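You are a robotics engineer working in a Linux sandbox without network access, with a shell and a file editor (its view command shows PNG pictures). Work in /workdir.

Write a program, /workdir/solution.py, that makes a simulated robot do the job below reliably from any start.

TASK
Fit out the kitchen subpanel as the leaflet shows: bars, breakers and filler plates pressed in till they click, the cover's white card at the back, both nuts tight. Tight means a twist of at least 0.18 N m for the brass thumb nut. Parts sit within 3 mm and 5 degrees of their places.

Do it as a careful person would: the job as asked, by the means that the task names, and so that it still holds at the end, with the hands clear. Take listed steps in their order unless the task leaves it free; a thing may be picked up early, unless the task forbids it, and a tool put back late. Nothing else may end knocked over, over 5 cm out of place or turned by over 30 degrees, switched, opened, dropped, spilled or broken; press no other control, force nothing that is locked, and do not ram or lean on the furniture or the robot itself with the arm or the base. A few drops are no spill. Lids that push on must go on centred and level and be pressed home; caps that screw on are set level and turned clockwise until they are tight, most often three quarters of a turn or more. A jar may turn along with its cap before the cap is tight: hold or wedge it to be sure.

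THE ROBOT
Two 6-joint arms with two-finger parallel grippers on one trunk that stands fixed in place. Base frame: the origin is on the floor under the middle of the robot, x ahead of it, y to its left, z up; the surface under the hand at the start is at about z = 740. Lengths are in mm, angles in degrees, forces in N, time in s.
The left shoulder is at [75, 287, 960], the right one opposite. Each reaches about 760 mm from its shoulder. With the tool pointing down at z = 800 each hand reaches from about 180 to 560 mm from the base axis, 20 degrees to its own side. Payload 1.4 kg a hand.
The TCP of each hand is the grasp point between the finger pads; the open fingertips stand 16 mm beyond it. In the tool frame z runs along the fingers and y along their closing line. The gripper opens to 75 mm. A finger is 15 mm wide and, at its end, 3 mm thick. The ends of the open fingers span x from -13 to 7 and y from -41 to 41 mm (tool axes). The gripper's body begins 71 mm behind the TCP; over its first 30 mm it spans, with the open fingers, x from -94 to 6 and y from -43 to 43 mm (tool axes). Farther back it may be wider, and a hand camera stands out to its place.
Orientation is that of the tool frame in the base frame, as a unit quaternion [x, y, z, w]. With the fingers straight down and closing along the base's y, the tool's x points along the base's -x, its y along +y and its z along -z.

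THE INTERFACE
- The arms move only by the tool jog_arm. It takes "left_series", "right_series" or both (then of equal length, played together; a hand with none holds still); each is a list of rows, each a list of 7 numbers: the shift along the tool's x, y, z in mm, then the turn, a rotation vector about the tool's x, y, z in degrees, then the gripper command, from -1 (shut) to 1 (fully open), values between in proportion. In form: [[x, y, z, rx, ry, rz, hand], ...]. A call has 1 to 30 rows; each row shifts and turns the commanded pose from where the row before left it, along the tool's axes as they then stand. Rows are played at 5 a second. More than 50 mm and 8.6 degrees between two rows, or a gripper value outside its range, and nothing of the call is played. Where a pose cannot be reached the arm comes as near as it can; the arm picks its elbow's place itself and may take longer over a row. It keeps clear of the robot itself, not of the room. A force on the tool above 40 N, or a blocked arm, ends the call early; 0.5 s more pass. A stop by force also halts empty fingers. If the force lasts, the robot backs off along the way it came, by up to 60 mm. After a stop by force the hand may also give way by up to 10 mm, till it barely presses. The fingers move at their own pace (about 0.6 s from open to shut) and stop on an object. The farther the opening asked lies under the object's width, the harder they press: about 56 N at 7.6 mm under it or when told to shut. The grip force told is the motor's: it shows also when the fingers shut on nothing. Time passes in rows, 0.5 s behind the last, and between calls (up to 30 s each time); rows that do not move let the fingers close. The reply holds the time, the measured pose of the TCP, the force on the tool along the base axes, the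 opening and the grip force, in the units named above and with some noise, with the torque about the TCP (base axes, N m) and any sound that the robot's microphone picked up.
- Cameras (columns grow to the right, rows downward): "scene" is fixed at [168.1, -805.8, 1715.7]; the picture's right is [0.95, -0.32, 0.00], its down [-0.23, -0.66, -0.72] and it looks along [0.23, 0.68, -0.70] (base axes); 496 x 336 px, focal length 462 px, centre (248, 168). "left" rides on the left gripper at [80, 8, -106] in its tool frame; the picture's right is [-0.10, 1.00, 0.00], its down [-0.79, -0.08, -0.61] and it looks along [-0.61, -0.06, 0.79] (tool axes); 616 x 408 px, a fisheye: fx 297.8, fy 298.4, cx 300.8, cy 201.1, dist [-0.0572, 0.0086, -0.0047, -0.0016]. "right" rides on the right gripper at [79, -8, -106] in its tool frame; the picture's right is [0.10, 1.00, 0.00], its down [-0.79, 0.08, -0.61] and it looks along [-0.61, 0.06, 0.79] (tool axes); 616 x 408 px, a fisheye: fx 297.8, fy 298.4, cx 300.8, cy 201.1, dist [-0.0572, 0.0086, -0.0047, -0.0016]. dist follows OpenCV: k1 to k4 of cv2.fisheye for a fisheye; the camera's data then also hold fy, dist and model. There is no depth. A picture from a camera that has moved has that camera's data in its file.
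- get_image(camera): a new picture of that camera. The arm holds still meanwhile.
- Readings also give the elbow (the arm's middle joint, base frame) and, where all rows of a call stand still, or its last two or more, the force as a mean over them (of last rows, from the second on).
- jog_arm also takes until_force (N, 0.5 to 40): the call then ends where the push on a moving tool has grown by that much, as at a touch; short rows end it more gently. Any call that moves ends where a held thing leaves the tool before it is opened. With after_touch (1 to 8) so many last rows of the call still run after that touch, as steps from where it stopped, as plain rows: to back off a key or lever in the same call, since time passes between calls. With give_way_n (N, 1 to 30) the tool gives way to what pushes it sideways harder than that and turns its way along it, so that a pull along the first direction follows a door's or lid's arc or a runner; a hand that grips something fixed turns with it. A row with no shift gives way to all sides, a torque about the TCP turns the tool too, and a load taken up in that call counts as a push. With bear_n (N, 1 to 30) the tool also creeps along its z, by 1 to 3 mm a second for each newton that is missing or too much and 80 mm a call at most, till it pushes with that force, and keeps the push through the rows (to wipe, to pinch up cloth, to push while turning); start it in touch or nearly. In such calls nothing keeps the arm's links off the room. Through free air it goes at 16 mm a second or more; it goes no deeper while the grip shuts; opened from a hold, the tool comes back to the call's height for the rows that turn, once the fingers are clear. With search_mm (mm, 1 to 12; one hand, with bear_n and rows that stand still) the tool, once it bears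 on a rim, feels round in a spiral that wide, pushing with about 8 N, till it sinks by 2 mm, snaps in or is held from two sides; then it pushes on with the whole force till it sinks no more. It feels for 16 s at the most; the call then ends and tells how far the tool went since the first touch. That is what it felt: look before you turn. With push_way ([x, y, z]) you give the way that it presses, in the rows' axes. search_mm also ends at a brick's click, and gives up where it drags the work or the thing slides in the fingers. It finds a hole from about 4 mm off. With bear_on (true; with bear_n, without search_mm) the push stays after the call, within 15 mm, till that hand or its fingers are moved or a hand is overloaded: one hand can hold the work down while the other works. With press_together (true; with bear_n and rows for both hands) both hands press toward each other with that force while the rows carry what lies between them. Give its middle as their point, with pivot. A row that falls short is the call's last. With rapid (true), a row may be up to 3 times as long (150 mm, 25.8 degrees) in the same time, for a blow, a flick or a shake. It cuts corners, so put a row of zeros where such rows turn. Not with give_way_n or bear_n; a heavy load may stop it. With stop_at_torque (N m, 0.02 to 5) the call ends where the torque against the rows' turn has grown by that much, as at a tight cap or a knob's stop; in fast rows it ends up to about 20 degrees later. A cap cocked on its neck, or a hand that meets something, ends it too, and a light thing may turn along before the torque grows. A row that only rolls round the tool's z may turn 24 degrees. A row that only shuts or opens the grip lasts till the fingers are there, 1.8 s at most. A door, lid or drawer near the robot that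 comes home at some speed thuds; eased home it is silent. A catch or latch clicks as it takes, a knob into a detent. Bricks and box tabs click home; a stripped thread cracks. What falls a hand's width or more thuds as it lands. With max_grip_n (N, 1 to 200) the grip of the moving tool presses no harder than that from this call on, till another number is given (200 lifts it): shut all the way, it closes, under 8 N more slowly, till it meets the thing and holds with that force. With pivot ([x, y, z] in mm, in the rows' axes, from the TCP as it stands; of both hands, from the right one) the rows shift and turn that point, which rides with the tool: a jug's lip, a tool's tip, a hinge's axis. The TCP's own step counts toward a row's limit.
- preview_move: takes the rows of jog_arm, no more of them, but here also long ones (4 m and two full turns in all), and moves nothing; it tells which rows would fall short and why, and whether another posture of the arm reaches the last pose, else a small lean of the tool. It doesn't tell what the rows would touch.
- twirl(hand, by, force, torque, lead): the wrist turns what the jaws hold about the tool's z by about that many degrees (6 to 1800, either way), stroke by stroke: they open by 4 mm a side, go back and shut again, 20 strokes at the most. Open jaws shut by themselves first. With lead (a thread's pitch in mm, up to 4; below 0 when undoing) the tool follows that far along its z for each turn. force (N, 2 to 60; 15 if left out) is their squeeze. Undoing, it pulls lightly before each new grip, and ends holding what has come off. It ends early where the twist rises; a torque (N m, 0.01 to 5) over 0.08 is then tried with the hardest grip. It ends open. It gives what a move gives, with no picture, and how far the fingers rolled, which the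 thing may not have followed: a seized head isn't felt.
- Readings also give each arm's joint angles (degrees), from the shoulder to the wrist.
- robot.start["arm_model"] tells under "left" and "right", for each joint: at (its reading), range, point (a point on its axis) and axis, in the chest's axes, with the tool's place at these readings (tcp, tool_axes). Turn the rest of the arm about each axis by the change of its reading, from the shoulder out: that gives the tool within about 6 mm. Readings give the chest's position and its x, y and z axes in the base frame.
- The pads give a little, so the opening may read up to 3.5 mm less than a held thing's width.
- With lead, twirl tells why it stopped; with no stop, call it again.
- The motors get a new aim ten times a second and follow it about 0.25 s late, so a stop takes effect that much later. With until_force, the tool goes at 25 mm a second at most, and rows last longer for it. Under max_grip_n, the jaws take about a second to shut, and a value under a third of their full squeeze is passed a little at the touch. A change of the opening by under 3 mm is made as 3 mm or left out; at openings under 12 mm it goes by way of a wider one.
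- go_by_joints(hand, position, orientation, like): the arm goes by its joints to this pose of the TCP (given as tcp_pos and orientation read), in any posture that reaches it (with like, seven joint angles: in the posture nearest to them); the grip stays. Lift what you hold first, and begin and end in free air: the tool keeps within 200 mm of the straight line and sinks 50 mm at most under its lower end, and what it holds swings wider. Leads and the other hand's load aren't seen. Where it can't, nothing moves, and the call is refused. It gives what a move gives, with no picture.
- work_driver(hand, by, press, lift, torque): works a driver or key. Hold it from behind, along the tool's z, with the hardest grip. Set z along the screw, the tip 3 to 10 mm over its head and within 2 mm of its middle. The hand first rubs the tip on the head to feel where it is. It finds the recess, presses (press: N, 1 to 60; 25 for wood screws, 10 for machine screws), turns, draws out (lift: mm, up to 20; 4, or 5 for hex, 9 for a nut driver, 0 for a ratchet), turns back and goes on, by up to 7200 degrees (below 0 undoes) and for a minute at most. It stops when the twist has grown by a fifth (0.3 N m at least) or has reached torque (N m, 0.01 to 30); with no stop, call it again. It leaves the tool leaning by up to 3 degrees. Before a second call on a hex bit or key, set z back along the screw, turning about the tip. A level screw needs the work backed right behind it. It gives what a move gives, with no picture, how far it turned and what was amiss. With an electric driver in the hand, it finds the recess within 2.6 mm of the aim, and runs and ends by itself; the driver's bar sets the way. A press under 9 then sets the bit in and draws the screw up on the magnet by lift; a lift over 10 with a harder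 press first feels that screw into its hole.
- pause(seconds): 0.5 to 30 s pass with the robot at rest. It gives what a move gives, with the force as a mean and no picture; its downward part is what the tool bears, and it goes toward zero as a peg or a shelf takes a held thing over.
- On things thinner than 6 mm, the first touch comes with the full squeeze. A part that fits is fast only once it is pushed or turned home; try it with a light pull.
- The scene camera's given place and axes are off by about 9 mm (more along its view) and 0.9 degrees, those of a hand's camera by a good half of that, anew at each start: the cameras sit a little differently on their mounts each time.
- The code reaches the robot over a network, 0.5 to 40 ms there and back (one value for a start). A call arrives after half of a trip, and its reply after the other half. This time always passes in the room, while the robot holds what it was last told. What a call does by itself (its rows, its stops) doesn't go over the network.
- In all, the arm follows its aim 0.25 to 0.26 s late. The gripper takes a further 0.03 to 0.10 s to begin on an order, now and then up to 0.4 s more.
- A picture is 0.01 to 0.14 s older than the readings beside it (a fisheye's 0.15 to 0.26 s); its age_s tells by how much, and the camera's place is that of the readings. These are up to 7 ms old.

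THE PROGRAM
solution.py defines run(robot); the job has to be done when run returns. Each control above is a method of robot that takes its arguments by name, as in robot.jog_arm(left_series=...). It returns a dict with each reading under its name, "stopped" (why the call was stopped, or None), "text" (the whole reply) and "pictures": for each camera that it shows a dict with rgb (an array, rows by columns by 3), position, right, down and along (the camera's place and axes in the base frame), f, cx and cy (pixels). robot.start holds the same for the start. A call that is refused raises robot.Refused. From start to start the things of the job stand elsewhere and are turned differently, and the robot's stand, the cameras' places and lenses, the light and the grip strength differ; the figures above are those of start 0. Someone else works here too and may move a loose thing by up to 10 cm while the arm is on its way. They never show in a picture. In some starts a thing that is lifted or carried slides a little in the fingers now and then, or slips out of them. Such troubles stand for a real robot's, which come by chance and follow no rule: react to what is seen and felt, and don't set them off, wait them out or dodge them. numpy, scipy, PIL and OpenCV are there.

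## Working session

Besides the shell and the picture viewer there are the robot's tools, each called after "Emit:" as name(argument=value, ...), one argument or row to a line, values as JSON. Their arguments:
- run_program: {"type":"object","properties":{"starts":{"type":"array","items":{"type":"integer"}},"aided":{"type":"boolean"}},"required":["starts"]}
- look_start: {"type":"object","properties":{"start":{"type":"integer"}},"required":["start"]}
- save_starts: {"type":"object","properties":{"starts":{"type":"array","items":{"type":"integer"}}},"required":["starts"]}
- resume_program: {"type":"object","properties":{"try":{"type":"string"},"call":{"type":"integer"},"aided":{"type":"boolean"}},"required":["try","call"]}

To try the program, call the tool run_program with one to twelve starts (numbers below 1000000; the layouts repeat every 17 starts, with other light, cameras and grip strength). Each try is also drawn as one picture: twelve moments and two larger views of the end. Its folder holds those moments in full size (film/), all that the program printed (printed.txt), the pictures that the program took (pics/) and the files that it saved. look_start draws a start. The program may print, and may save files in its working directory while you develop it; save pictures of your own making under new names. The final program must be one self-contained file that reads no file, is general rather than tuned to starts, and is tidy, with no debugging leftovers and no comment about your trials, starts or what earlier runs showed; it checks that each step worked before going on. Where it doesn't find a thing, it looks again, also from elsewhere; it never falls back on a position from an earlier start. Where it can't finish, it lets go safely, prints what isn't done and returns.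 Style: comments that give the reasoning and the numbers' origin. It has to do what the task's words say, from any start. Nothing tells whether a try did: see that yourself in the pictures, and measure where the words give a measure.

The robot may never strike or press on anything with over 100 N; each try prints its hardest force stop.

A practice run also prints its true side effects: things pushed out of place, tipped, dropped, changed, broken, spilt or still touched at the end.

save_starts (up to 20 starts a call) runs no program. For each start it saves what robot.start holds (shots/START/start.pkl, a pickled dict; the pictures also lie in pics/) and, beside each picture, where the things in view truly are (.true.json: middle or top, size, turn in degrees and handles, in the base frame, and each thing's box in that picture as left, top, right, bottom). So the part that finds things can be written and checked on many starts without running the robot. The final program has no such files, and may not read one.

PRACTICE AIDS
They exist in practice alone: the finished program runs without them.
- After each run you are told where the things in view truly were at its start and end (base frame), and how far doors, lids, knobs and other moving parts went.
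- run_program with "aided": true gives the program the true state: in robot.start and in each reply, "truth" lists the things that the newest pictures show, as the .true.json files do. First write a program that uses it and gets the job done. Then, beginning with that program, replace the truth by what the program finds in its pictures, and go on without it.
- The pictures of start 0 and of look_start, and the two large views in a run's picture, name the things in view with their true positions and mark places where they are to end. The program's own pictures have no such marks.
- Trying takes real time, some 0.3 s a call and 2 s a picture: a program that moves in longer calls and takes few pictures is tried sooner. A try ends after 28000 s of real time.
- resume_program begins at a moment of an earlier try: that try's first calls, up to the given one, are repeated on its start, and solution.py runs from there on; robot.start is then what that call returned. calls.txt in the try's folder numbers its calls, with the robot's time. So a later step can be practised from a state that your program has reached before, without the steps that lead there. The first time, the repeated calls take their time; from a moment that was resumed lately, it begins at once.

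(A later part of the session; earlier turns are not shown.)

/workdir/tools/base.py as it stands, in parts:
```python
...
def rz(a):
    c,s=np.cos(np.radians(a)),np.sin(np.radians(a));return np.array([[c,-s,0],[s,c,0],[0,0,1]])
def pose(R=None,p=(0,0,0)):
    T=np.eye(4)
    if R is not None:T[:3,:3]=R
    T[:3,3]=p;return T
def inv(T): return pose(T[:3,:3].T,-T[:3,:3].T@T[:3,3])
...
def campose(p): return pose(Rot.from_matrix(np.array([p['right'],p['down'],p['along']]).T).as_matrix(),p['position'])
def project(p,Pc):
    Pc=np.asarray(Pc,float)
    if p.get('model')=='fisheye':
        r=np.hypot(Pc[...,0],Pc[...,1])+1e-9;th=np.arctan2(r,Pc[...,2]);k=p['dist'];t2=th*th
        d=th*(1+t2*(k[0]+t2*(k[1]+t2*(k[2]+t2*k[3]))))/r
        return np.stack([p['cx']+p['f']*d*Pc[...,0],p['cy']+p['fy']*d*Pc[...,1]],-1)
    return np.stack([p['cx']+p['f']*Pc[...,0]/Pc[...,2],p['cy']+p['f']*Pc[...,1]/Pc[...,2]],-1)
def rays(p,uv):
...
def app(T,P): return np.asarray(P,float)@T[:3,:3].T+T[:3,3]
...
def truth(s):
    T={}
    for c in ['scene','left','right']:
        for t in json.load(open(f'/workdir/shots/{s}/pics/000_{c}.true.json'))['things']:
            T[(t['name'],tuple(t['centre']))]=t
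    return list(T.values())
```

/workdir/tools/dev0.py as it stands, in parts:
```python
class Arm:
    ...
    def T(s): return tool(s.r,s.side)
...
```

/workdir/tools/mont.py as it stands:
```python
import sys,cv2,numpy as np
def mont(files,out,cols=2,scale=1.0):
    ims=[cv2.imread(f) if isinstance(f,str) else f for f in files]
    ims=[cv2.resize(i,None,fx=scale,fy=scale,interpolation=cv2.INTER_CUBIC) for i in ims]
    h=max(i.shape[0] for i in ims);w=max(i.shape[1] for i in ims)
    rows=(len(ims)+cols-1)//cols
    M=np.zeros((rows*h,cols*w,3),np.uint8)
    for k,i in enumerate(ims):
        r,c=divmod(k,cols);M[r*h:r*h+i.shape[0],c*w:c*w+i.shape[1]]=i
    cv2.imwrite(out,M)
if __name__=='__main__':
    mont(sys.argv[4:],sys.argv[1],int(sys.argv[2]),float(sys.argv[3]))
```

Emit:
run_program(
  starts=[2,5],
  aided=true,
)

```text
start 2: the program ran to its end; ended at 65 s after 50 calls; force stops 0; side effects: none; picture: runs/005_start2/film.png
truly, at the start (base frame, mm): subpanel enclosure middle [364.0, 197.0, 775.0], turned -120.0 degrees; subpanel cover middle [369.0, 555.0, 753.0], turned 75.0 degrees; black double breaker middle [292.0, -32.0, 782.0], turned -89.0 degrees; red single breaker middle [402.0, -20.0, 782.0], turned -89.0 degrees; red single breaker middle [295.0, -155.0, 782.0], turned -89.0 degrees; yellow single breaker middle [404.0, -125.0, 782.0], turned -89.0 degrees; blue single breaker middle [210.0, -90.0, 753.0], turned -179.0 degrees; green single breaker middle [403.0, -72.0, 782.0], turned -89.0 degrees; blue single breaker middle [296.0, -210.0, 782.0], turned -89.0 degrees; white neutral bar middle [478.0, -69.0, 761.0], turned -89.0 degrees; green ground bar middle [520.0, -175.0, 761.0], turned -89.0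 degrees; white filler plate middle [397.0, -173.0, 756.0], turned -89.0 degrees; white filler plate middle [398.0, -223.0, 756.0], turned -89.0 degrees; brass thumb nut middle [474.0, -211.0, 757.0], turned -89.0 degrees; brass thumb nut middle [517.0, -7.0, 757.0], turned 57.0 degrees; breaker carrier middle [389.0, -118.0, 748.0], turned -89.0 degrees
truly, at the end (base frame, mm): subpanel enclosure middle [364.0, 197.0, 775.0], turned -120.0 degrees; subpanel cover middle [369.0, 555.0, 753.0], turned 75.0 degrees; black double breaker middle [292.0, -32.0, 782.0], turned -89.0 degrees; red single breaker middle [402.0, -20.0, 782.0], turned -89.0 degrees; red single breaker middle [295.0, -155.0, 782.0], turned -89.0 degrees; yellow single breaker middle [404.0, -125.0, 782.0], turned -89.0 degrees; blue single breaker middle [210.0, -90.0, 753.0], turned -179.0 degrees; green single breaker middle [403.0, -72.0, 782.0], turned -89.0 degrees; blue single breaker middle [296.0, -210.0, 782.0], turned -89.0 degrees; white neutral bar middle [478.0, -69.0, 761.0], turned -89.0 degrees; green ground bar middle [520.0, -175.0, 761.0], turned -89.0 degrees; white filler plate middle [397.0, -173.0, 756.0], turned -89.0 degrees; white filler plate middle [398.0, -223.0, 756.0], turned -89.0 degrees; brass thumb nut middle [474.0, -211.0, 757.0], turned -89.0 degrees; brass thumb nut middle [517.0, -7.0, 757.0], turned 57.0 degrees; breaker carrier middle [389.0, -118.0, 748.0], turned -89.0 degrees
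23  0.13] F [3.8, 1.4, 0.3] None t 14.3 margin 53 []
real 0.94 0.61
right go [ 402. -163.  877.] err [ 0.1 -0.4  0.4] [ 0.09 -0.05  0.17] F [0.5, 0.7, 0.2] None t 16.7 margin 19 []
real 1.38 0.71
right go [252. -43. 864.] err [1.3 0.3 1.7] [-0.22 -0.38  0.01] F [1.2, 0.5, 0.0] None t 19.8 margin 24 []
real 1.65 0.74
right go [ 348. -143.  923.] err [-1.1 -1.1 -0.4] [0.05 0.46 0.01] F [-2.1, -0.6, -0.9] None t 22.8 margin 8 []
real 1.56 0.68
right go [304. -52. 859.] err [ 0.1 -0.2  0.9] [ 0.26 -0.34 -0.2 ] F [-3.9, -4.7, -0.1] None t 24.5 margin 17 []
real 1.02 0.58
right go [298. -97. 900.] err [-0.6  0.7 -0.1] [ 0.06 -0.02 -0.35] F [2.4, 0.7, 0.6] None t 28.9 margin 17 []
real 2.48 0.85
right go [294. -52. 914.] err [ 0.2 -0.3  0.8] [-0.01 -0.23  0.37] F [-2.0, -2.4, 0.4] None t 31.6 margin 5 []
real 1.53 0.65
right go [ 308. -111.  932.] err [-0.2 -0.1 -1. ] [ 0.59  0.04 -0.18] F [1.4, 0.8, 0.9] None t 33.4 margin 17 []
real 0.98 0.62
right go [ 230. -122.  862.] err [ 1.3 -1.7  0.1] [0.3  0.35 0.16] F [2.1, 1.6, 0.8] None t 35.9 margin 34 []
real 1.43 0.72
right go [ 233. -116.  873.] err [-1.1  0.6  0.4] [-0.2  -0.19 -0.76] F [-0.3, -0.7, -1.8] None t 38.5 margin 45 []
real 1.57 0.6
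right go [ 238. -122.  861.] err [ 1.6 -0.7  0.1] [ 0.01  0.14 -0.24] F [1.6, -0.5, 0.3] None t 40.0 margin 33 []
real 0.88 0.69
right go [228. -53. 875.] err [-0.3 -1.  -0.2] [-0.   -0.25  0.09] F [-0.8, -4.3, 0.2] None t 44.5 margin 19 []
real 2.25 0.62
right go [ 480. -135.  868.] err [-1.1  1.   0.9] [-0.13  0.06 -0.26] F [-1.8, -0.2, -0.1] None t 48.3 margin 40 []
real 1.82 0.63
right go [ 498. -102.  860.] err [-0.5 -0.1  1.5] [ 0.07 -0.59 -0.01] F [-7.9, -1.5, -0.7] None t 49.5 margin 34 []
real 0.67 0.59
right go [ 470. -137.  865.] err [-0.1  0.2 -3. ] [-0.17  0.03 -0.09] F [3.0, 1.4, 0.6] None t 53.5 margin 12 []
real 1.95 0.67
right go [ 504. -155.  885.] err [-0.3 -0.2  1.1] [ 0.1   0.23 -0.6 ] F [-7.6, -1.9, -1.9] None t 54.6 margin 8 []
real 0.63 0.56
right go [ 468. -147.  885.] err [-0.6 -0.7 -1.4] [-0.16  0.24 -0.12] F [1.5, -0.1, 0.2] None t 57.8 margin 42 []
real 1.67 0.61
right go [ 474. -146.  875.] err [-0.1 -1.4 -1.6] [ 0.15  0.35 -0.33] F [-1.7, -0.9, -0.9] None t 58.7 margin 48 []
real 0.54 0.65
right go [ 484. -101.  868.] err [ 0.9 -0.4  1.8] [ 0.61 -0.3   0.22] F [2.4, 0.1, -0.4] None t 61.5 margin 28 []
real 1.65 0.61
right go [ 505. -132.  889.] err [-2.1  1.5 -3.4] [ 0.07  0.3  -0.46] F [4.6, 2.5, 1.2] None t 65.2 margin 22 []
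real 1.87 0.63

start 5: the program ran to its end; ended at 126 s after 94 calls; force stops 0; side effects: none; picture: runs/005_start5/film.png
truly, at the start (base frame, mm): subpanel enclosure middle [364.0, 141.0, 775.0], turned -82.0 degrees; subpanel cover middle [406.0, 430.0, 753.0], turned -176.0 degrees; black double breaker middle [295.0, -77.0, 782.0], turned -90.0 degrees; red single breaker middle [405.0, -67.0, 782.0], turned -90.0 degrees; red single breaker middle [295.0, -200.0, 782.0], turned -90.0 degrees; yellow single breaker middle [405.0, -173.0, 782.0], turned -90.0 degrees; blue single breaker middle [295.0, -145.0, 782.0], turned -90.0 degrees; green single breaker middle [405.0, -120.0, 782.0], turned -90.0 degrees; blue single breaker middle [295.0, -255.0, 782.0], turned -90.0 degrees; white neutral bar middle [480.0, -118.0, 761.0], turned -90.0 degrees; green ground bar middle [555.0, -204.0, 755.0], turned -63.0 degrees; white filler plate middle [397.0, -220.0, 756.0], turned -90.0 degrees; white filler plate middle [397.0, -270.0, 756.0], turned -90.0 degrees; brass thumb nut middle [474.0, -241.0, 757.0], turned -116.0 degrees; brass thumb nut middle [540.0, -18.0, 748.0], turned -45.0 degrees; breaker carrier middle [390.0, -165.0, 748.0], turned -90.0 degrees
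truly, at the end (base frame, mm): subpanel enclosure middle [364.0, 141.0, 775.0], turned -82.0 degrees; subpanel cover middle [406.0, 430.0, 753.0], turned -176.0 degrees; black double breaker middle [295.0, -77.0, 782.0], turned -90.0 degrees; red single breaker middle [405.0, -67.0, 782.0], turned -90.0 degrees; red single breaker middle [295.0, -200.0, 782.0], turned -90.0 degrees; yellow single breaker middle [405.0, -173.0, 782.0], turned -90.0 degrees; blue single breaker middle [295.0, -145.0, 782.0], turned -90.0 degrees; green single breaker middle [405.0, -120.0, 782.0], turned -90.0 degrees; blue single breaker middle [295.0, -255.0, 782.0], turned -90.0 degrees; white neutral bar middle [480.0, -118.0, 761.0], turned -90.0 degrees; green ground bar middle [555.0, -204.0, 755.0], turned -63.0 degrees; white filler plate middle [397.0, -220.0, 756.0], turned -90.0 degrees; white filler plate middle [397.0, -270.0, 756.0], turned -90.0 degrees; brass thumb nut middle [474.0, -241.0, 757.0], turned -116.0 degrees; brass thumb nut middle [540.0, -18.0, 748.0], turned -45.0 degrees; breaker carrier middle [390.0, -165.0, 748.0], turned -90.0 degrees
[-0.05 -0.21 -0.17] F [-4.8, -1.4, -0.4] None t 70.2 margin 11 []
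real 1.76 0.63
right go [ 375. -170.  890.] err [ 2.3 -0.1 -0.4] [0.14 0.19 0.09] F [4.7, 1.8, -0.9] None t 73.9 margin 22 []
real 1.79 0.72
right go [316. -83. 873.] err [ 1.  -0.1  0.5] [-0.34  0.12 -0.21] F [1.4, 1.5, -0.7] None t 75.3 margin 30 []
real 0.69 0.58
right go [313. -79. 916.] err [-0.2 -0.1 -2.3] [-0.02  0.07 -0.39] F [0.6, 1.7, 0.1] None t 77.7 margin 19 []
real 1.17 0.6
right go [ 350. -116.  906.] err [ 0.4 -1.2  1.2] [-0.38 -0.31 -0.4 ] F [-3.6, -0.8, 0.5] None t 80.2 margin 8 []
real 1.22 0.68
right go [ 243. -137.  895.] err [ 1.9 -1.4  0. ] [0.38 0.32 0.27] F [2.6, 2.6, 1.6] None t 82.5 margin 33 []
real 1.15 0.6
right go [249. -79. 915.] err [-0.5 -0.  -1.1] [-0.13 -0.22  0.37] F [0.0, -2.2, -0.6] None t 86.5 margin 27 []
real 1.92 0.64
right go [ 342. -127.  903.] err [ 0.9 -0.4 -1.1] [ 0.4  -0.11 -0.35] F [1.7, 1.2, 0.1] None t 91.7 margin 21 []
real 2.41 0.73
right go [235. -21. 863.] err [ 0.5  0.8 -0.4] [-0.27  0.    0.09] F [-2.9, -5.3, 0.1] None t 94.7 margin 12 []
real 1.39 0.61
right go [ 244. -153.  876.] err [-0.9 -1.4  0.8] [0.48 0.06 0.05] F [2.6, 0.8, 0.2] None t 97.4 margin 39 []
real 1.37 0.66
right go [220. -95. 886.] err [ 0.1 -0.6 -0.3] [-0.3   0.41  0.09] F [-0.4, -1.3, -0.4] None t 101.0 margin 31 []
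real 1.68 0.58
right go [ 262. -107.  877.] err [ 1.  -0.5 -1. ] [ 0.36  0.18 -0.39] F [-1.2, -0.9, -0.2] None t 103.9 margin 39 []
real 1.4 0.71
right go [ 448. -153.  879.] err [-1.3  0.6 -0.3] [0.14 0.04 0.05] F [2.9, 1.5, 0.3] None t 107.1 margin 33 []
real 1.45 0.65
right go [ 471. -135.  869.] err [1.2 0.4 1.6] [-0.21  0.08 -0.2 ] F [-2.6, -1.0, -0.2] None t 110.1 margin 40 []
real 1.61 0.66
right go [462. -98. 885.] err [0.4 0.  1.2] [-0.48 -0.23  0.28] F [3.8, 0.7, -0.1] None t 112.4 margin 24 []
real 1.15 0.63
right go [ 459. -141.  859.] err [ 0.1  1.3 -2.8] [ 0.31  0.21 -0.3 ] F [5.1, 2.5, 0.0] None t 115.5 margin 42 []
real 1.6 0.6
right go [ 459. -134.  881.] err [ 0.5 -0.4 -0.2] [-0.14 -0.05  0.01] F [-1.8, -1.6, -0.7] None t 120.2 margin 34 []
real 2.58 0.65
right go [ 482. -197.  880.] err [ 0.8  0.1 -2.2] [-0.47  0.26 -0.14] F [0.8, 0.1, 1.0] None t 121.6 margin 48 []
real 0.66 0.56
right go [ 501. -154.  890.] err [ 1.9 -0.5  0.7] [-0.05 -0.3  -0.4 ] F [5.9, 1.1, 1.2] None t 125.0 margin 7 []
real 1.85 0.61
right go [ 512. -146.  856.] err [ 2.2 -0.8  1.7] [-0.59  0.    0.11] F [8.9, 1.8, 0.7] None t 126.4 margin 10 []
real 0.7 0.59
```

```bash
cd /workdir; ls -la --time-style=full-iso runs/00[56]*/solution.py runs/00[56]*/log.pkl runs/00[56]*/film.png; grep real runs/005*/printed.txt | tr '\n' ' '
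```

```text
-rw-r--r-- 1 agent agent  1735630 1970-01-01 00:00:00.000000000 +0000 runs/005_start2/film.png
-rw-r--r-- 1 agent agent 18269846 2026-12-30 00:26:31.569926088 +0000 runs/005_start2/log.pkl
-rw-r--r-- 1 agent agent     6080 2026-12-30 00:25:37.911217062 +0000 runs/005_start2/solution.py
-rw-r--r-- 1 agent agent  1652219 1970-01-01 00:00:00.000000000 +0000 runs/005_start5/film.png
-rw-r--r-- 1 agent agent 35017803 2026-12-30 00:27:15.645927699 +0000 runs/005_start5/log.pkl
-rw-r--r-- 1 agent agent     6080 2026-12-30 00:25:38.509816666 +0000 runs/005_start5/solution.py
runs/005_start2/printed.txt:real 1.2 0.84 runs/005_start2/printed.txt:real 1.7 0.9 runs/005_start2/printed.txt:real 0.65 0.62 runs/005_start2/printed.txt:real 1.2 0.78 runs/005_start2/printed.txt:real 0.94 0.61 runs/005_start2/printed.txt:real 1.38 0.71 runs/005_start2/printed.txt:real 1.65 0.74 runs/005_start2/printed.txt:real 1.56 0.68 runs/005_start2/printed.txt:real 1.02 0.58 runs/005_start2/printed.txt:real 2.48 0.85 runs/005_start2/printed.txt:real 1.53 0.65 runs/005_start2/printed.txt:real 0.98 0.62 runs/005_start2/printed.txt:real 1.43 0.72 runs/005_start2/printed.txt:real 1.57 0.6 runs/005_start2/printed.txt:real 0.88 0.69 runs/005_start2/printed.txt:real 2.25 0.62 runs/005_start2/printed.txt:real 1.82 0.63 runs/005_start2/printed.txt:real 0.67 0.59 runs/005_start2/printed.txt:real 1.95 0.67 runs/005_start2/printed.txt:real 0.63 0.56 runs/005_start2/printed.txt:real 1.67 0.61 runs/005_start2/printed.txt:real 0.54 0.65 runs/005_start2/printed.txt:real 1.65 0.61 runs/005_start2/printed.txt:real 1.87 0.63 runs/005_start5/printed.txt:real 1.97 1.01 runs/005_start5/printed.txt:real 1.88 0.65 runs/005_start5/printed.txt:real 1.1 0.88 runs/005_start5/printed.txt:real 0.56 0.65 runs/005_start5/printed.txt:real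 1.38 0.65 runs/005_start5/printed.txt:real 1.94 0.74 runs/005_start5/printed.txt:real 1.44 0.65 runs/005_start5/printed.txt:real 0.87 0.67 runs/005_start5/printed.txt:real 2.92 0.7 runs/005_start5/printed.txt:real 1.29 0.64 runs/005_start5/printed.txt:real 0.85 0.63 runs/005_start5/printed.txt:real 1.01 0.71 runs/005_start5/printed.txt:real 1.76 0.67 runs/005_start5/printed.txt:real 1.4 0.66 runs/005_start5/printed.txt:real 1.53 0.72 runs/005_start5/printed.txt:real 0.61 0.64 runs/005_start5/printed.txt:real 0.91 0.7 runs/005_start5/printed.txt:real 0.96 0.63 runs/005_start5/printed.txt:real 1.34 0.71 runs/005_start5/printed.txt:real 0.83 0.64 runs/005_start5/printed.txt:real 0.63 0.61 runs/005_start5/printed.txt:real 2.57 0.69 runs/005_start5/printed.txt:real 1.11 0.65 runs/005_start5/printed.txt:real 0.83 0.68 runs/005_start5/printed.txt:real 1.88 0.6 runs/005_start5/printed.txt:real 0.78 0.66 runs/005_start5/printed.txt:real 1.76 0.63 runs/005_start5/printed.txt:real 1.79 0.72 runs/005_start5/printed.txt:real 0.69 0.58 runs/005_start5/printed.txt:real 1.17 0.6 runs/005_start5/printed.txt:real 1.22 0.68 runs/005_start5/printed.txt:real 1.15 0.6 runs/005_start5/printed.txt:real 1.92 0.64 runs/005_start5/printed.txt:real 2.41 0.73 runs/005_start5/printed.txt:real 1.39 0.61 runs/005_start5/printed.txt:real 1.37 0.66 runs/005_start5/printed.txt:real 1.68 0.58 runs/005_start5/printed.txt:real 1.4 0.71 runs/005_start5/printed.txt:real 1.45 0.65 runs/005_start5/printed.txt:real 1.61 0.66 runs/005_start5/printed.txt:real 1.15 0.63 runs/005_start5/printed.txt:real 1.6 0.6 runs/005_start5/printed.txt:real 2.58 0.65 runs/005_start5/printed.txt:real 0.66 0.56 runs/005_start5/printed.txt:real 1.85 0.61 runs/005_start5/printed.txt:real 0.7 0.59 
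```

```bash
cd /workdir; cat > tools/crops.py <<'E'
import sys;sys.path.insert(0,'/workdir/tools')
from base import *
from mont import mont
def crop(e,P,half,size=400,gain=1.0):
    p=e['pic'];C=campose(p);d=app(inv(C),P);dist=np.linalg.norm(d);z=d/dist
    up=inv(C)[:3,:3]@[0,0,-1.]
    if abs(up@z)>.97: up=np.array([0,1.,0])
    x=np.cross(up,z);x/=np.linalg.norm(x);y=np.cross(z,x)
    g=np.linspace(-half,half,size);U,V=np.meshgrid(g,g)
    uv=project(p,d+U[...,None]*x+V[...,None]*y).astype(np.float32)
    im=cv2.remap(p['rgb'][...,::-1],uv[...,0],uv[...,1],cv2.INTER_CUBIC)
    return (255*(im/255.)**gain).astype(np.uint8)
def best(logs,name,half,n,idx=None):
    c=[]
    for L in logs:
        for e in L:
            for t in e['truth']:
                if t['name']==name:
                    d=app(inv(campose(e['pic'])),t['centre']);uv=project(e['pic'],d)
                    if 120<uv[0]<500 and 45<uv[1]<(200 if 250<uv[0]<350 else 150): c.append((np.linalg.norm(d),e,t['centre']))
    c.sort(key=lambda a:a[0])
    return [crop(e,P,half,gain=.75) for _,e,P in c[:n]]
if __name__=='__main__':
    logs=[pickle.load(open(f'/workdir/runs/005_start{s}/log.pkl','rb')) for s in (2,5)]
    mont(best(logs,'blue single breaker',65,8)+best(logs,'black double breaker',65,4),'/workdir/v/a.png',4)
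    mont(best(logs,'white neutral bar',70,4)+best(logs,'green ground bar',60,4)+best(logs,'brass thumb nut',30,4)+best(logs,'white filler plate',38,4),'/workdir/v/b.png',4)
E
python3 tools/crops.py
```

```text
(no output)
```

View /workdir/v/a.png

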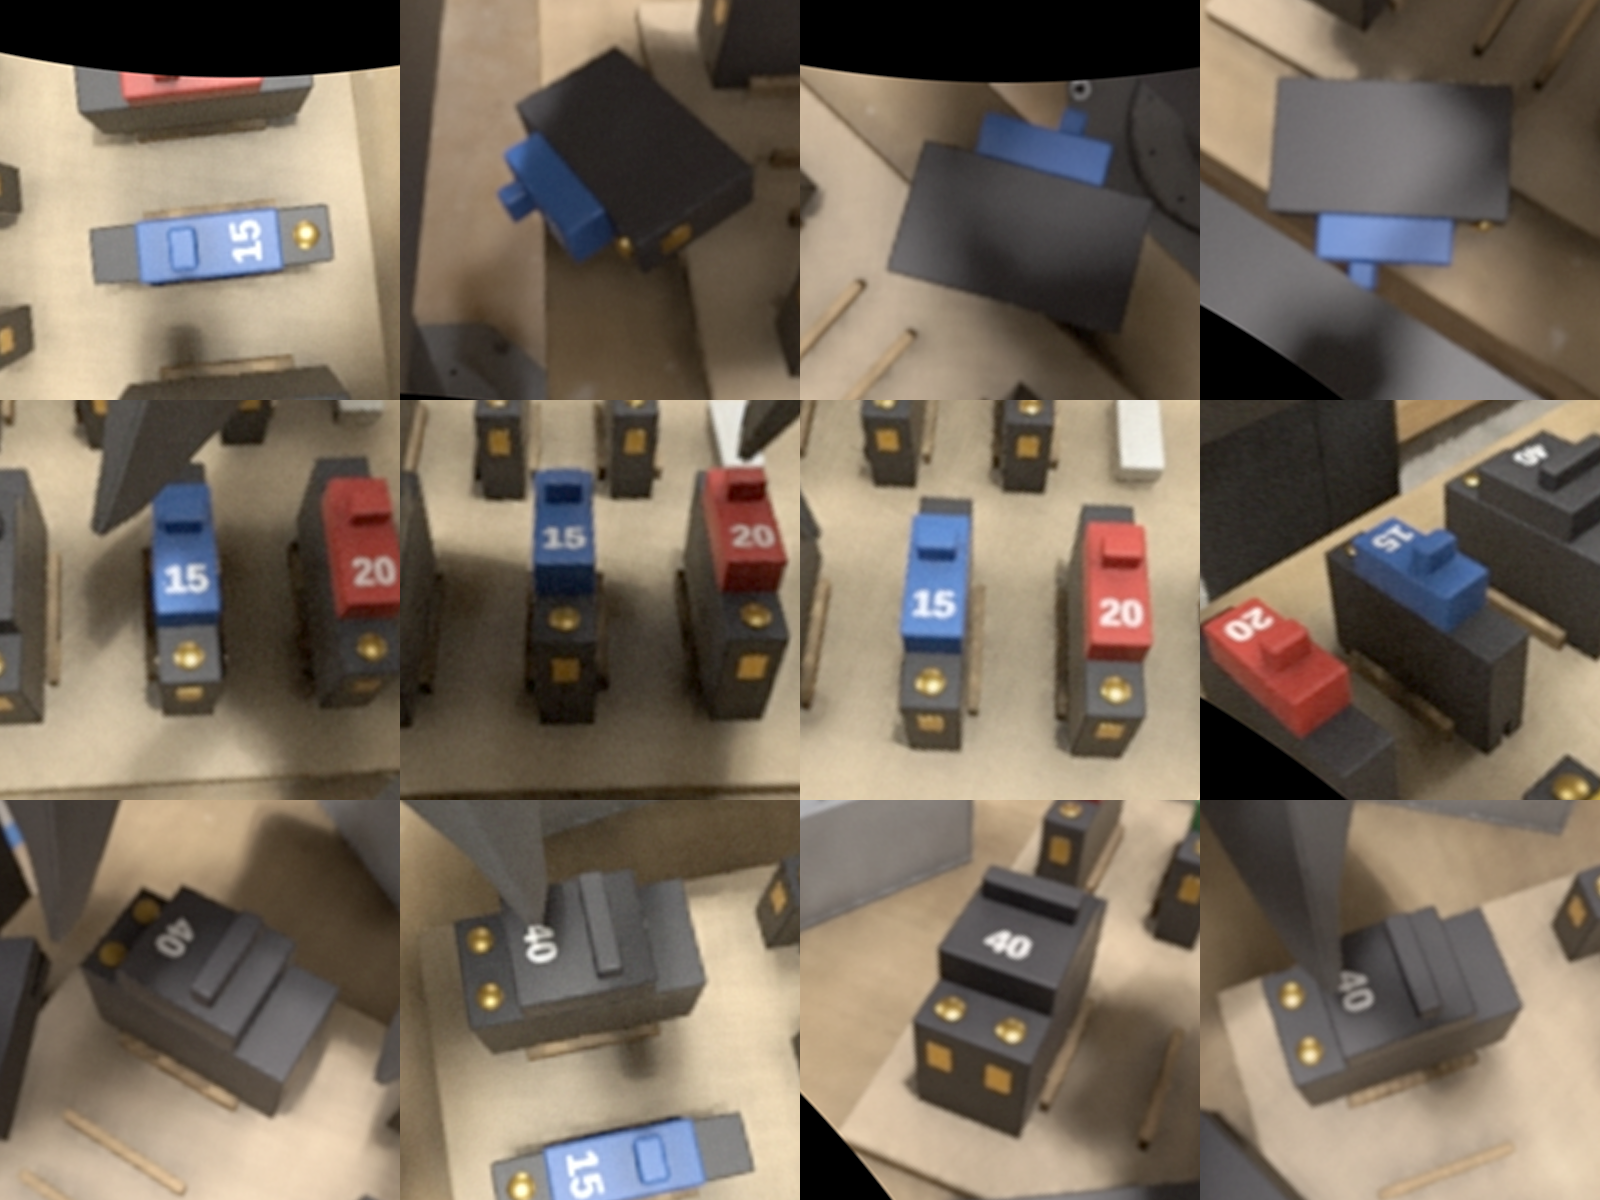

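View /workdir/v/b.png

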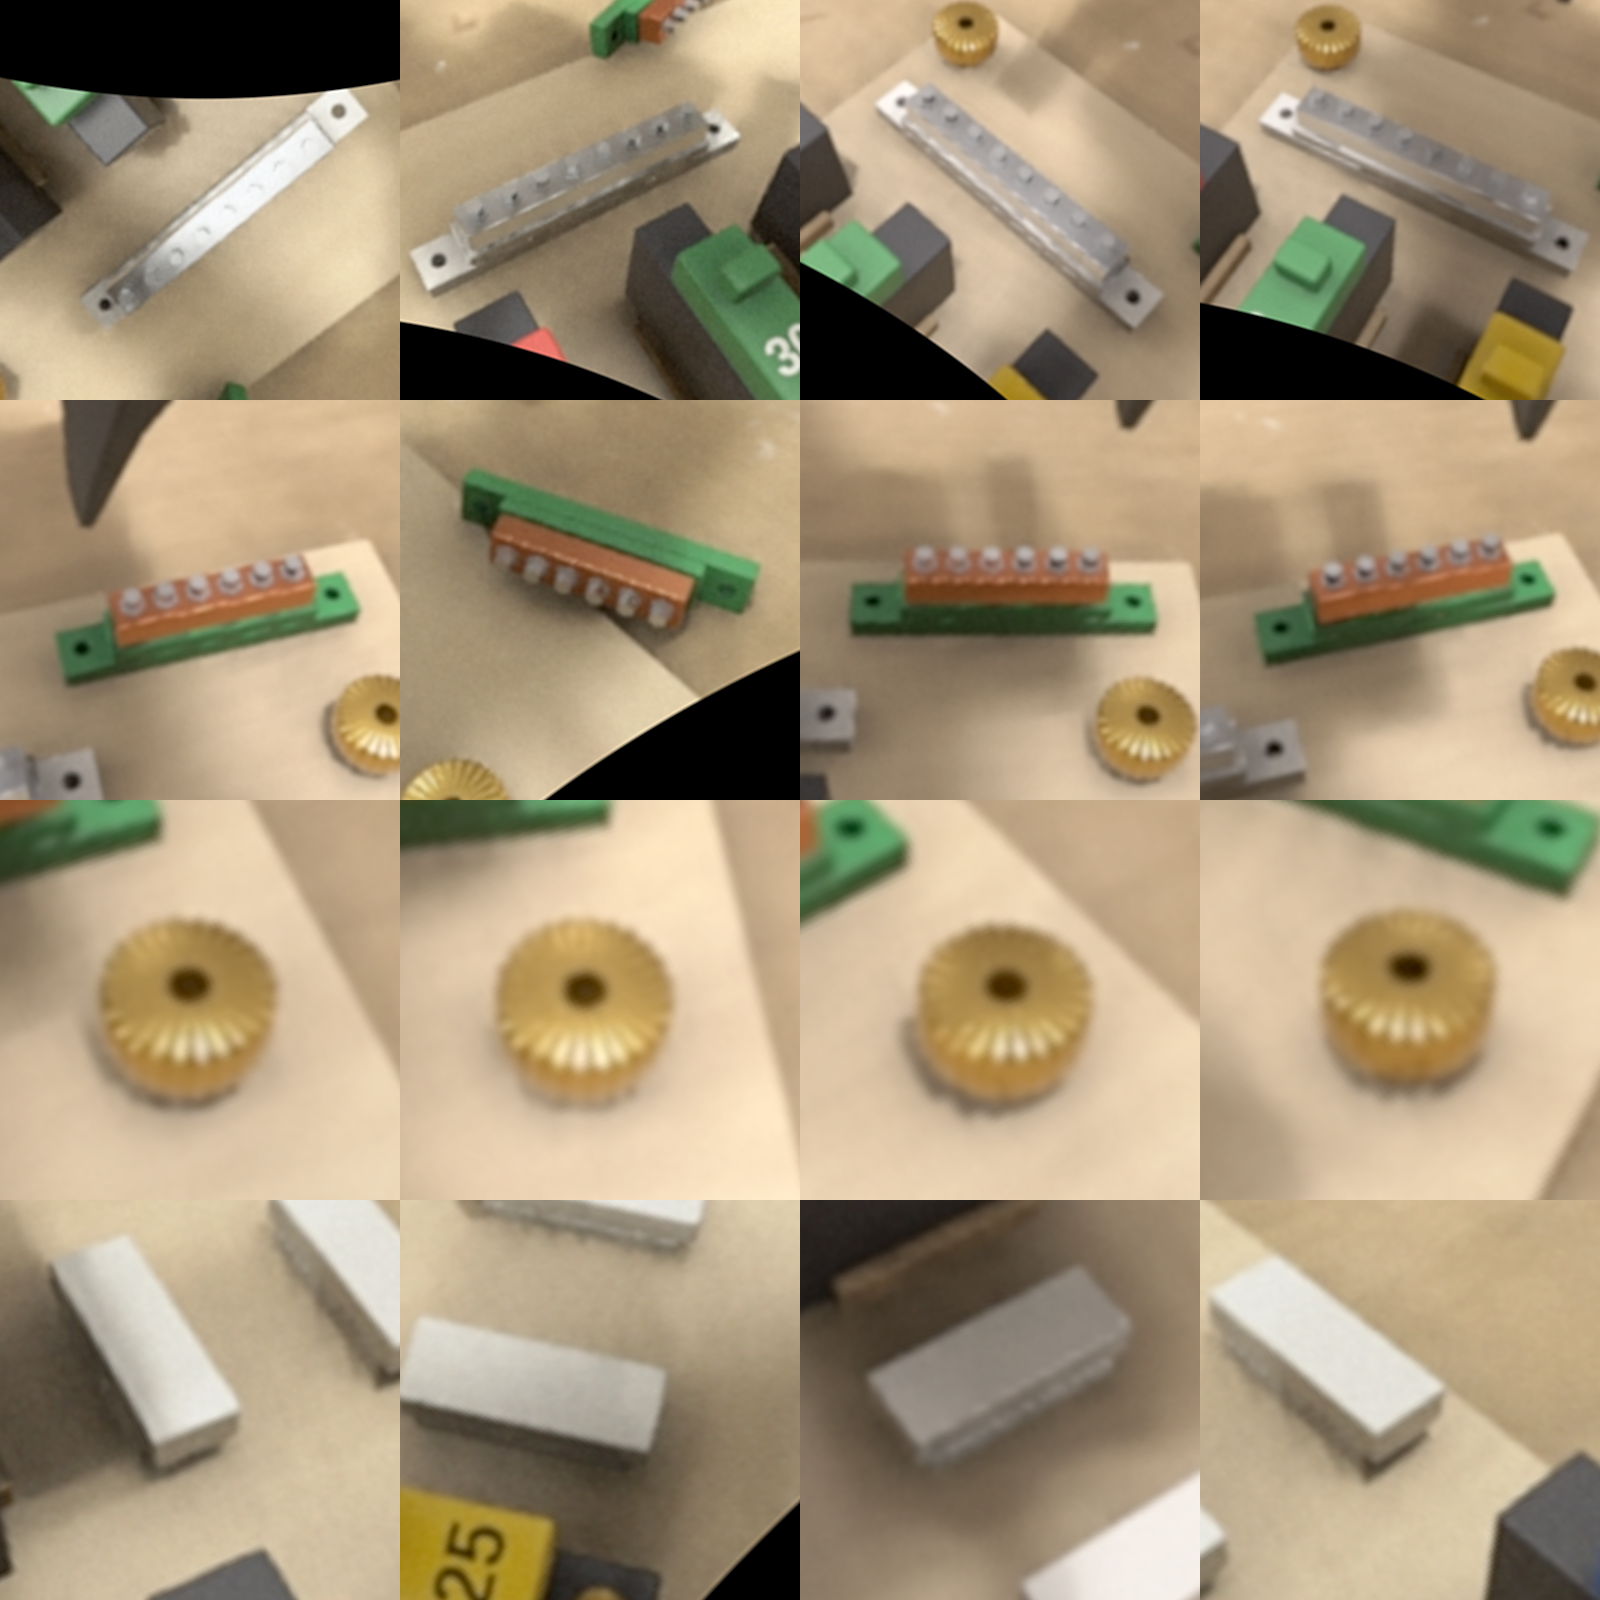

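```bash
cd /workdir; cat > tools/eng.py <<'E'
from base import *
from scipy.spatial import ConvexHull
MATS=['any','wood','black','grey','white','steel','copper','brass','red','green','blue','yellow','hand']
M={m:i for i,m in enumerate(MATS)}
def box(m,x,y,z):
    x,y,z=[(-a,a) if np.isscalar(a) else a for a in (x,y,z)]
    return m,np.array([(a,b,c) for a in x for b in y for c in z],float)
def rod(m,x,y,r,z,n=8,r2=None):
    a=(np.arange(n)+.5)*2*np.pi/n;k=2/(1+np.cos(np.pi/n))
    return m,np.array([(x+k*q*np.cos(t),y+k*q*np.sin(t),h) for h,q in zip(z,(r,r2 or r)) for t in a])
class Shape:
    def __init__(s,solids,step=2.0):
        s.V=np.vstack([v for _,v in solids]);planes=[];first=[];mat=[];E=[];off=0
        for k,(m,v) in enumerate(solids):
            h=ConvexHull(v);eq=h.equations
            u=np.unique(np.round(eq,5)+0.0,axis=0)
            first.append(sum(map(len,planes)));planes.append(u);mat.append(M[m])
            for f,(tri,nb) in enumerate(zip(h.simplices,h.neighbors)):
                for j in range(3):
                    if nb[j]>f and eq[f,:3]@eq[nb[j],:3]<.9999:
                        a,b=np.delete(tri,j);L=np.linalg.norm(v[a]-v[b]);n=max(1,int(L/(step if L<80 else 2*step)))
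                        for t in (np.arange(n)+.5)/n: E.append((a+off,b+off,t,k,*eq[f,:3],*eq[nb[j],:3]))
            off+=len(v)
        s.planes=np.vstack(planes).astype(np.float32);s.first=np.array(first);s.mat=np.array(mat)
        s.solid_of=np.repeat(np.arange(len(first)),[len(p) for p in planes])
        E=np.array(E);a,b,t=E[:,0].astype(int),E[:,1].astype(int),E[:,2:3]
        P=s.V[a]*(1-t)+s.V[b]*t
        keep=s.depth(P)>-.03
        s.a,s.b,s.t,s.P,s.solid=a[keep],b[keep],t[keep],P[keep],E[keep,3].astype(int)
        s.n1,s.n2=E[keep,4:7],E[keep,7:10]
        d=s.V[s.b]-s.V[s.a];s.tan=d/np.linalg.norm(d,axis=1,keepdims=True)
        s.lo,s.hi=s.V.min(0),s.V.max(0);s.mid=(s.lo+s.hi)/2;s.radius=np.linalg.norm(s.V-s.mid,axis=1).max()
    def depth(s,P):
        d=P.astype(np.float32)@s.planes[:,:3].T+s.planes[:,3]
        return np.maximum.reduceat(d,s.first,axis=1).min(1)
    def cast(s,o,D):
        den=s.planes[:,:3]@D.T.astype(np.float32);den[den==0]=1e-9
        t=-(s.planes[:,:3]@o.astype(np.float32)+s.planes[:,3])[:,None]/den
        tin=np.where(den<0,t,np.float32(-1e9))
        near=np.maximum.reduceat(tin,s.first,axis=0);far=np.minimum.reduceat(np.where(den>0,t,np.float32(1e9)),s.first,axis=0)
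        near[(near>far)|(near<0)]=np.inf
        k=near.argmin(0);d=near[k,np.arange(len(D))]
        face=np.where(s.solid_of[:,None]==k,tin,np.float32(-2e9)).argmax(0)
        return d,k,face
class Thing:
    def __init__(s,name,shape,T): s.name,s.shape,s.T=name,shape,T
def cast(o,D,things):
    n=len(D);depth=np.full(n,np.inf);who=np.full(n,-1);mat=np.zeros(n,int);nrm=np.zeros((n,3))
    for i,th in enumerate(things):
        c=app(th.T,th.shape.mid)-o;L=c@c-th.shape.radius**2
        sel=np.arange(n) if L<0 else np.flatnonzero(D@c>np.sqrt(L))
        if not len(sel): continue
        R=th.T[:3,:3];d,k,f=th.shape.cast((o-th.T[:3,3])@R,D[sel]@R)
        b=d<depth[sel];j=sel[b];depth[j]=d[b];who[j]=i;mat[j]=th.shape.mat[k[b]];nrm[j]=th.shape.planes[f[b],:3]@R.T
    return depth,who,mat,nrm
def visible(p,C,th,things,mask=None,nmax=500):
    s=th.shape;Tc=inv(C)@th.T;R=Tc[:3,:3];Pc=app(Tc,s.P)
    v=Pc/np.linalg.norm(Pc,axis=1,keepdims=True)
    f1,f2=((s.n1@R.T)*v).sum(1)<0,((s.n2@R.T)*v).sum(1)<0
    uv=project(p,Pc);h,w=p['rgb'].shape[:2]
    ok=(f1|f2)&~(f1&f2&((s.n1*s.n2).sum(1)>.6))&(uv[:,0]>4)&(uv[:,0]<w-5)&(uv[:,1]>4)&(uv[:,1]<h-5)&(v[:,2]>.5)
    i=np.flatnonzero(ok)
    if mask is not None: i=i[mask[uv[i,1].astype(int),uv[i,0].astype(int)]]
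    if len(i)>2*nmax: i=i[np.random.default_rng(0).permutation(len(i))[:2*nmax]]
    uv=uv[i];t=project(p,Pc[i]+.5*s.tan[i]@R.T)-uv;tl=np.linalg.norm(t,axis=1,keepdims=True)+1e-9;t/=tl
    n=np.stack([-t[:,1],t[:,0]],1)
    offs=np.array([-2.2,-.4,.4,2.2])
    D=rays(p,uv[None]+offs[:,None,None]*n).reshape(-1,3)@C[:3,:3].T
    d,who,mat,nrm=[a.reshape(4,len(i),*a.shape[1:]) for a in cast(C[:3,3],D,things)]
    dist=np.linalg.norm(Pc[i],axis=1);me=things.index(th)
    on=(who==me)&(np.abs(d-dist)<4)
    def same(a,b): return (mat[a]==mat[b])&((nrm[a]*nrm[b]).sum(1)>.6)&(who[a]==who[b])|((who[a]<0)&(who[b]<0))
    with np.errstate(invalid='ignore'):
        ok=(on[1]|on[2])&(d[1:3].min(0)>dist-4)&(~same(1,2)|(np.abs(d[1]-d[2])>5))&(tl[:,0]*dist/p['f']>.2)
    clean=same(0,1)&same(2,3)
    return dict(i=i[ok],uv=uv[ok],n=n[ok],ma=mat[1][ok],mb=mat[2][ok],clean=clean[ok])
def sample(img,uv):
    uv=uv.astype(np.float32);sh=uv.shape[:-1];uv=uv.reshape(-1,sh[-1],2)
    out=cv2.remap(img,uv[...,0],uv[...,1],cv2.INTER_LINEAR,borderMode=cv2.BORDER_REPLICATE)
    return out.reshape(*sh,*img.shape[2:])
def profile(img,e,reach):
    s=np.arange(-reach-1,reach+1.01,.5);t=np.stack([e['n'][:,1],-e['n'][:,0]],1)
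    pr=sum(sample(img,e['uv'][:,None]+s[None,:,None]*e['n'][:,None]+k*t[:,None]) for k in (-1,0,1))/3
    return s,pr
def peaks(img,e,reach):
    s,pr=profile(img,e,reach)
    g=np.linalg.norm(pr[:,2:]-pr[:,:-2],axis=2)
    a,b,c=g[:,:-2],g[:,1:-1],g[:,2:]
    pos=s[2:-2]+.25*(a-c)/np.minimum(a-2*b+c,-1e-6)
    return pos,np.where((b>=a)&(b>c),b,0)
def overlay(p,C,things,mask=None,z=2,all_things=None):
    im=cv2.resize(p['rgb'][...,::-1],None,fx=z,fy=z,interpolation=cv2.INTER_CUBIC)
    im=(255*(im/255.)**.8).astype(np.uint8)
    for th in things:
        e=visible(p,C,th,all_things or things,mask,5000)
        for u in e['uv']:
            x,y=np.round((u+.5)*z-.5).astype(int);im[y,x]=(255,0,255)
            if z>2: im[y:y+2,x:x+2]=(255,0,255)
    return im
def expm(d,about=np.zeros(3)):
    R=Rot.from_rotvec(d[3:]).as_matrix();return pose(R,d[:3]+about-R@about)
E
cat > tools/models.py <<'E'
from eng import *
DIM=dict(H=55,wall=2,floor=2,plx=96,ply=39,plz=6,railx=98,raily0=38.6,raily1=42,railz=13,busx=95,busy0=17,busy1=35,busz=8,stabt=.9,staby0=19,staby1=33,stabz=19,
 gx=39,gy=-64,nx=55,ny=64,pinr=2,pinz=11,sx=118,sy=88,sr=2.8,brx=103,bry=73,pitch=19,
 bw=9,bh=44,capy=22,capw=9,caph=59,hx=6,hy0=6,hy1=13,scy=-30,scr=3.5,tz0=27,tz1=36,tx=4.5,dw=18.5,dhx=15,
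 ear=6,mid=11,midx=33,midy=8,blkx=32,blky=6,blkz=21,nmidx=49,nblkx=48,hole=2.4,
 fx=9,fy=24.5,fz=7,fpx=8,fpy=21,nutr=12.8,nutz=16,nuth=3,
 ct=2,wx=96,wy=23,kx=118,kr=7,kr2=9,kz=21,hr=4,cdx=96,cdy0=31,cdy1=83,lx0=-10,lx1=70,ly0=-85,ly1=-50,
 cz=9,ribh=17,ribl=25)
def enclosure(d):
    g=type('D',(),d);H=g.H;w=g.wall
    S=[box('grey',135,105,(0,g.floor)),box('grey',135,(105-w,105),(0,H)),box('grey',135,(-105,w-105),(0,H)),box('grey',(135-w,135),105,(0,H)),box('grey',(-135,w-135),105,(0,H)),
       box('black',g.plx,g.ply,(1,g.plz)),box('black',g.railx,(g.raily0,g.raily1),(1,g.railz)),box('black',g.railx,(-g.raily1,-g.raily0),(1,g.railz)),box('copper',g.busx,(g.busy0,g.busy1),(3,g.busz))]
    S+=[box('copper',(x-g.stabt,x+g.stabt),(g.staby0,g.staby1),(4,g.stabz)) for x in (np.arange(10)-4.5)*g.pitch]
    for k in (-1,1):
        S+=[rod('green',k*g.gx,g.gy,g.pinr,(1,g.pinz)),rod('white',k*g.nx,g.ny,g.pinr,(1,g.pinz)),rod('steel',k*g.sx,k*g.sy,g.sr,(H-1,71)),box('grey',(k*g.brx,k*134),(k*g.bry,k*104),(H-3,H))]
    return S
def breaker(d,col):
    g=type('D',(),d);dbl=col=='black';w=g.dw if dbl else g.bw
    S=[box('black',w,38,(0,g.bh)),box(col,w-g.bw+g.capw,g.capy,(g.bh-1,g.caph)),box(col,g.dhx if dbl else g.hx,(g.hy0,g.hy1),(g.caph-1,67))]
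    for x in ((-9.5,9.5) if dbl else (0,)):
        S+=[rod('brass',x,g.scy,g.scr,(g.bh-1,g.bh+1)),box('brass',(x-g.tx,x+g.tx),(-38.1,-37),(g.tz0,g.tz1))]
    return S
def bar(d,col):
    g=type('D',(),d);n=col=='white';L=63 if n else 47
    S=[box(col,L,8,(0,g.ear)),box(col,g.nmidx if n else g.midx,g.midy,(1,g.mid)),box('steel' if n else 'copper',g.nblkx if n else g.blkx,g.blky,(g.mid-1,g.blkz))]
    S+=[rod('black',k*(g.nx if n else g.gx),0,g.hole,(-.05,g.ear+.05)) for k in (-1,1)]
    return S
def filler(d):
    g=type('D',(),d);return [box('white',g.fx,g.fy,(g.fz,15)),box('white',g.fpx,g.fpy,(0,g.fz+1))]
def nut(d):
    g=type('D',(),d);return [rod('brass',0,0,g.nutr,(0,g.nutz),24),rod('black',0,0,g.nuth,(-.05,g.nutz+.05))]
def cover(d):
    g=type('D',(),d);z=(0,g.ct)
    S=[box('grey',139,(g.wy,109),z),box('grey',139,(-109,-g.wy),z),box('grey',(g.wx,139),109,z),box('grey',(-139,-g.wx),109,z),box('white',g.cdx,(g.cdy0,g.cdy1),(1,g.ct+.1)),box('yellow',(g.lx0,g.lx1),(g.ly0,g.ly1),(1,g.ct+.1))]
    for k in (-1,1): S+=[rod('black',k*g.kx,0,g.kr,(1,g.kz+1),16),rod('black',k*g.kx,0,g.kr2,(g.kz,26),16),rod('any',k*g.sx,k*g.sy,g.hr,(-.05,g.ct+.05),12)]
    return S
def carrier(d):
    g=type('D',(),d);return [box('wood',155,125,(0,g.cz))]
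def solids(name,d):
    if 'enclosure' in name: return enclosure(d)
    if 'cover' in name: return cover(d)
    if 'carrier' in name: return carrier(d)
    if 'breaker' in name: return breaker(d,name.split()[0])
    if 'bar' in name: return bar(d,name.split()[0])
    if 'filler' in name: return filler(d)
    return nut(d)
def truth_things(tr,d,cache=None):
    out=[];cache={} if cache is None else cache
    for t in tr:
        if t['tilt']>2: continue
        if t['name'] not in cache: cache[t['name']]=Shape(solids(t['name'],d))
        yaw=t['yaw']+(90 if 'carrier' in t['name'] else 0)
        sh=cache[t['name']]
        if 'carrier' in t['name']: yaw=t['yaw'];sh=Shape([box('wood',125,155,(0,d['cz']))])
        out.append(Thing(t['name'],sh,pose(rz(yaw),[*t['centre'][:2],t['foot_top_z'][0]])))
    return out
E
cat > tools/t2.py <<'E'
import sys;sys.path.insert(0,'/workdir/tools')
from models import *
from mont import mont
L=pickle.load(open('/workdir/runs/005_start5/log.pkl','rb'))
th=truth_things(truth(5),DIM)
import time;t=time.time()
mont([overlay(L[k]['pic'],campose(L[k]['pic']),th) for k in (0,3,17,24)],'/workdir/v/a.png',2,.75)
print(time.time()-t)
E
python3 tools/t2.py
```

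```text
0.4785192012786865
```

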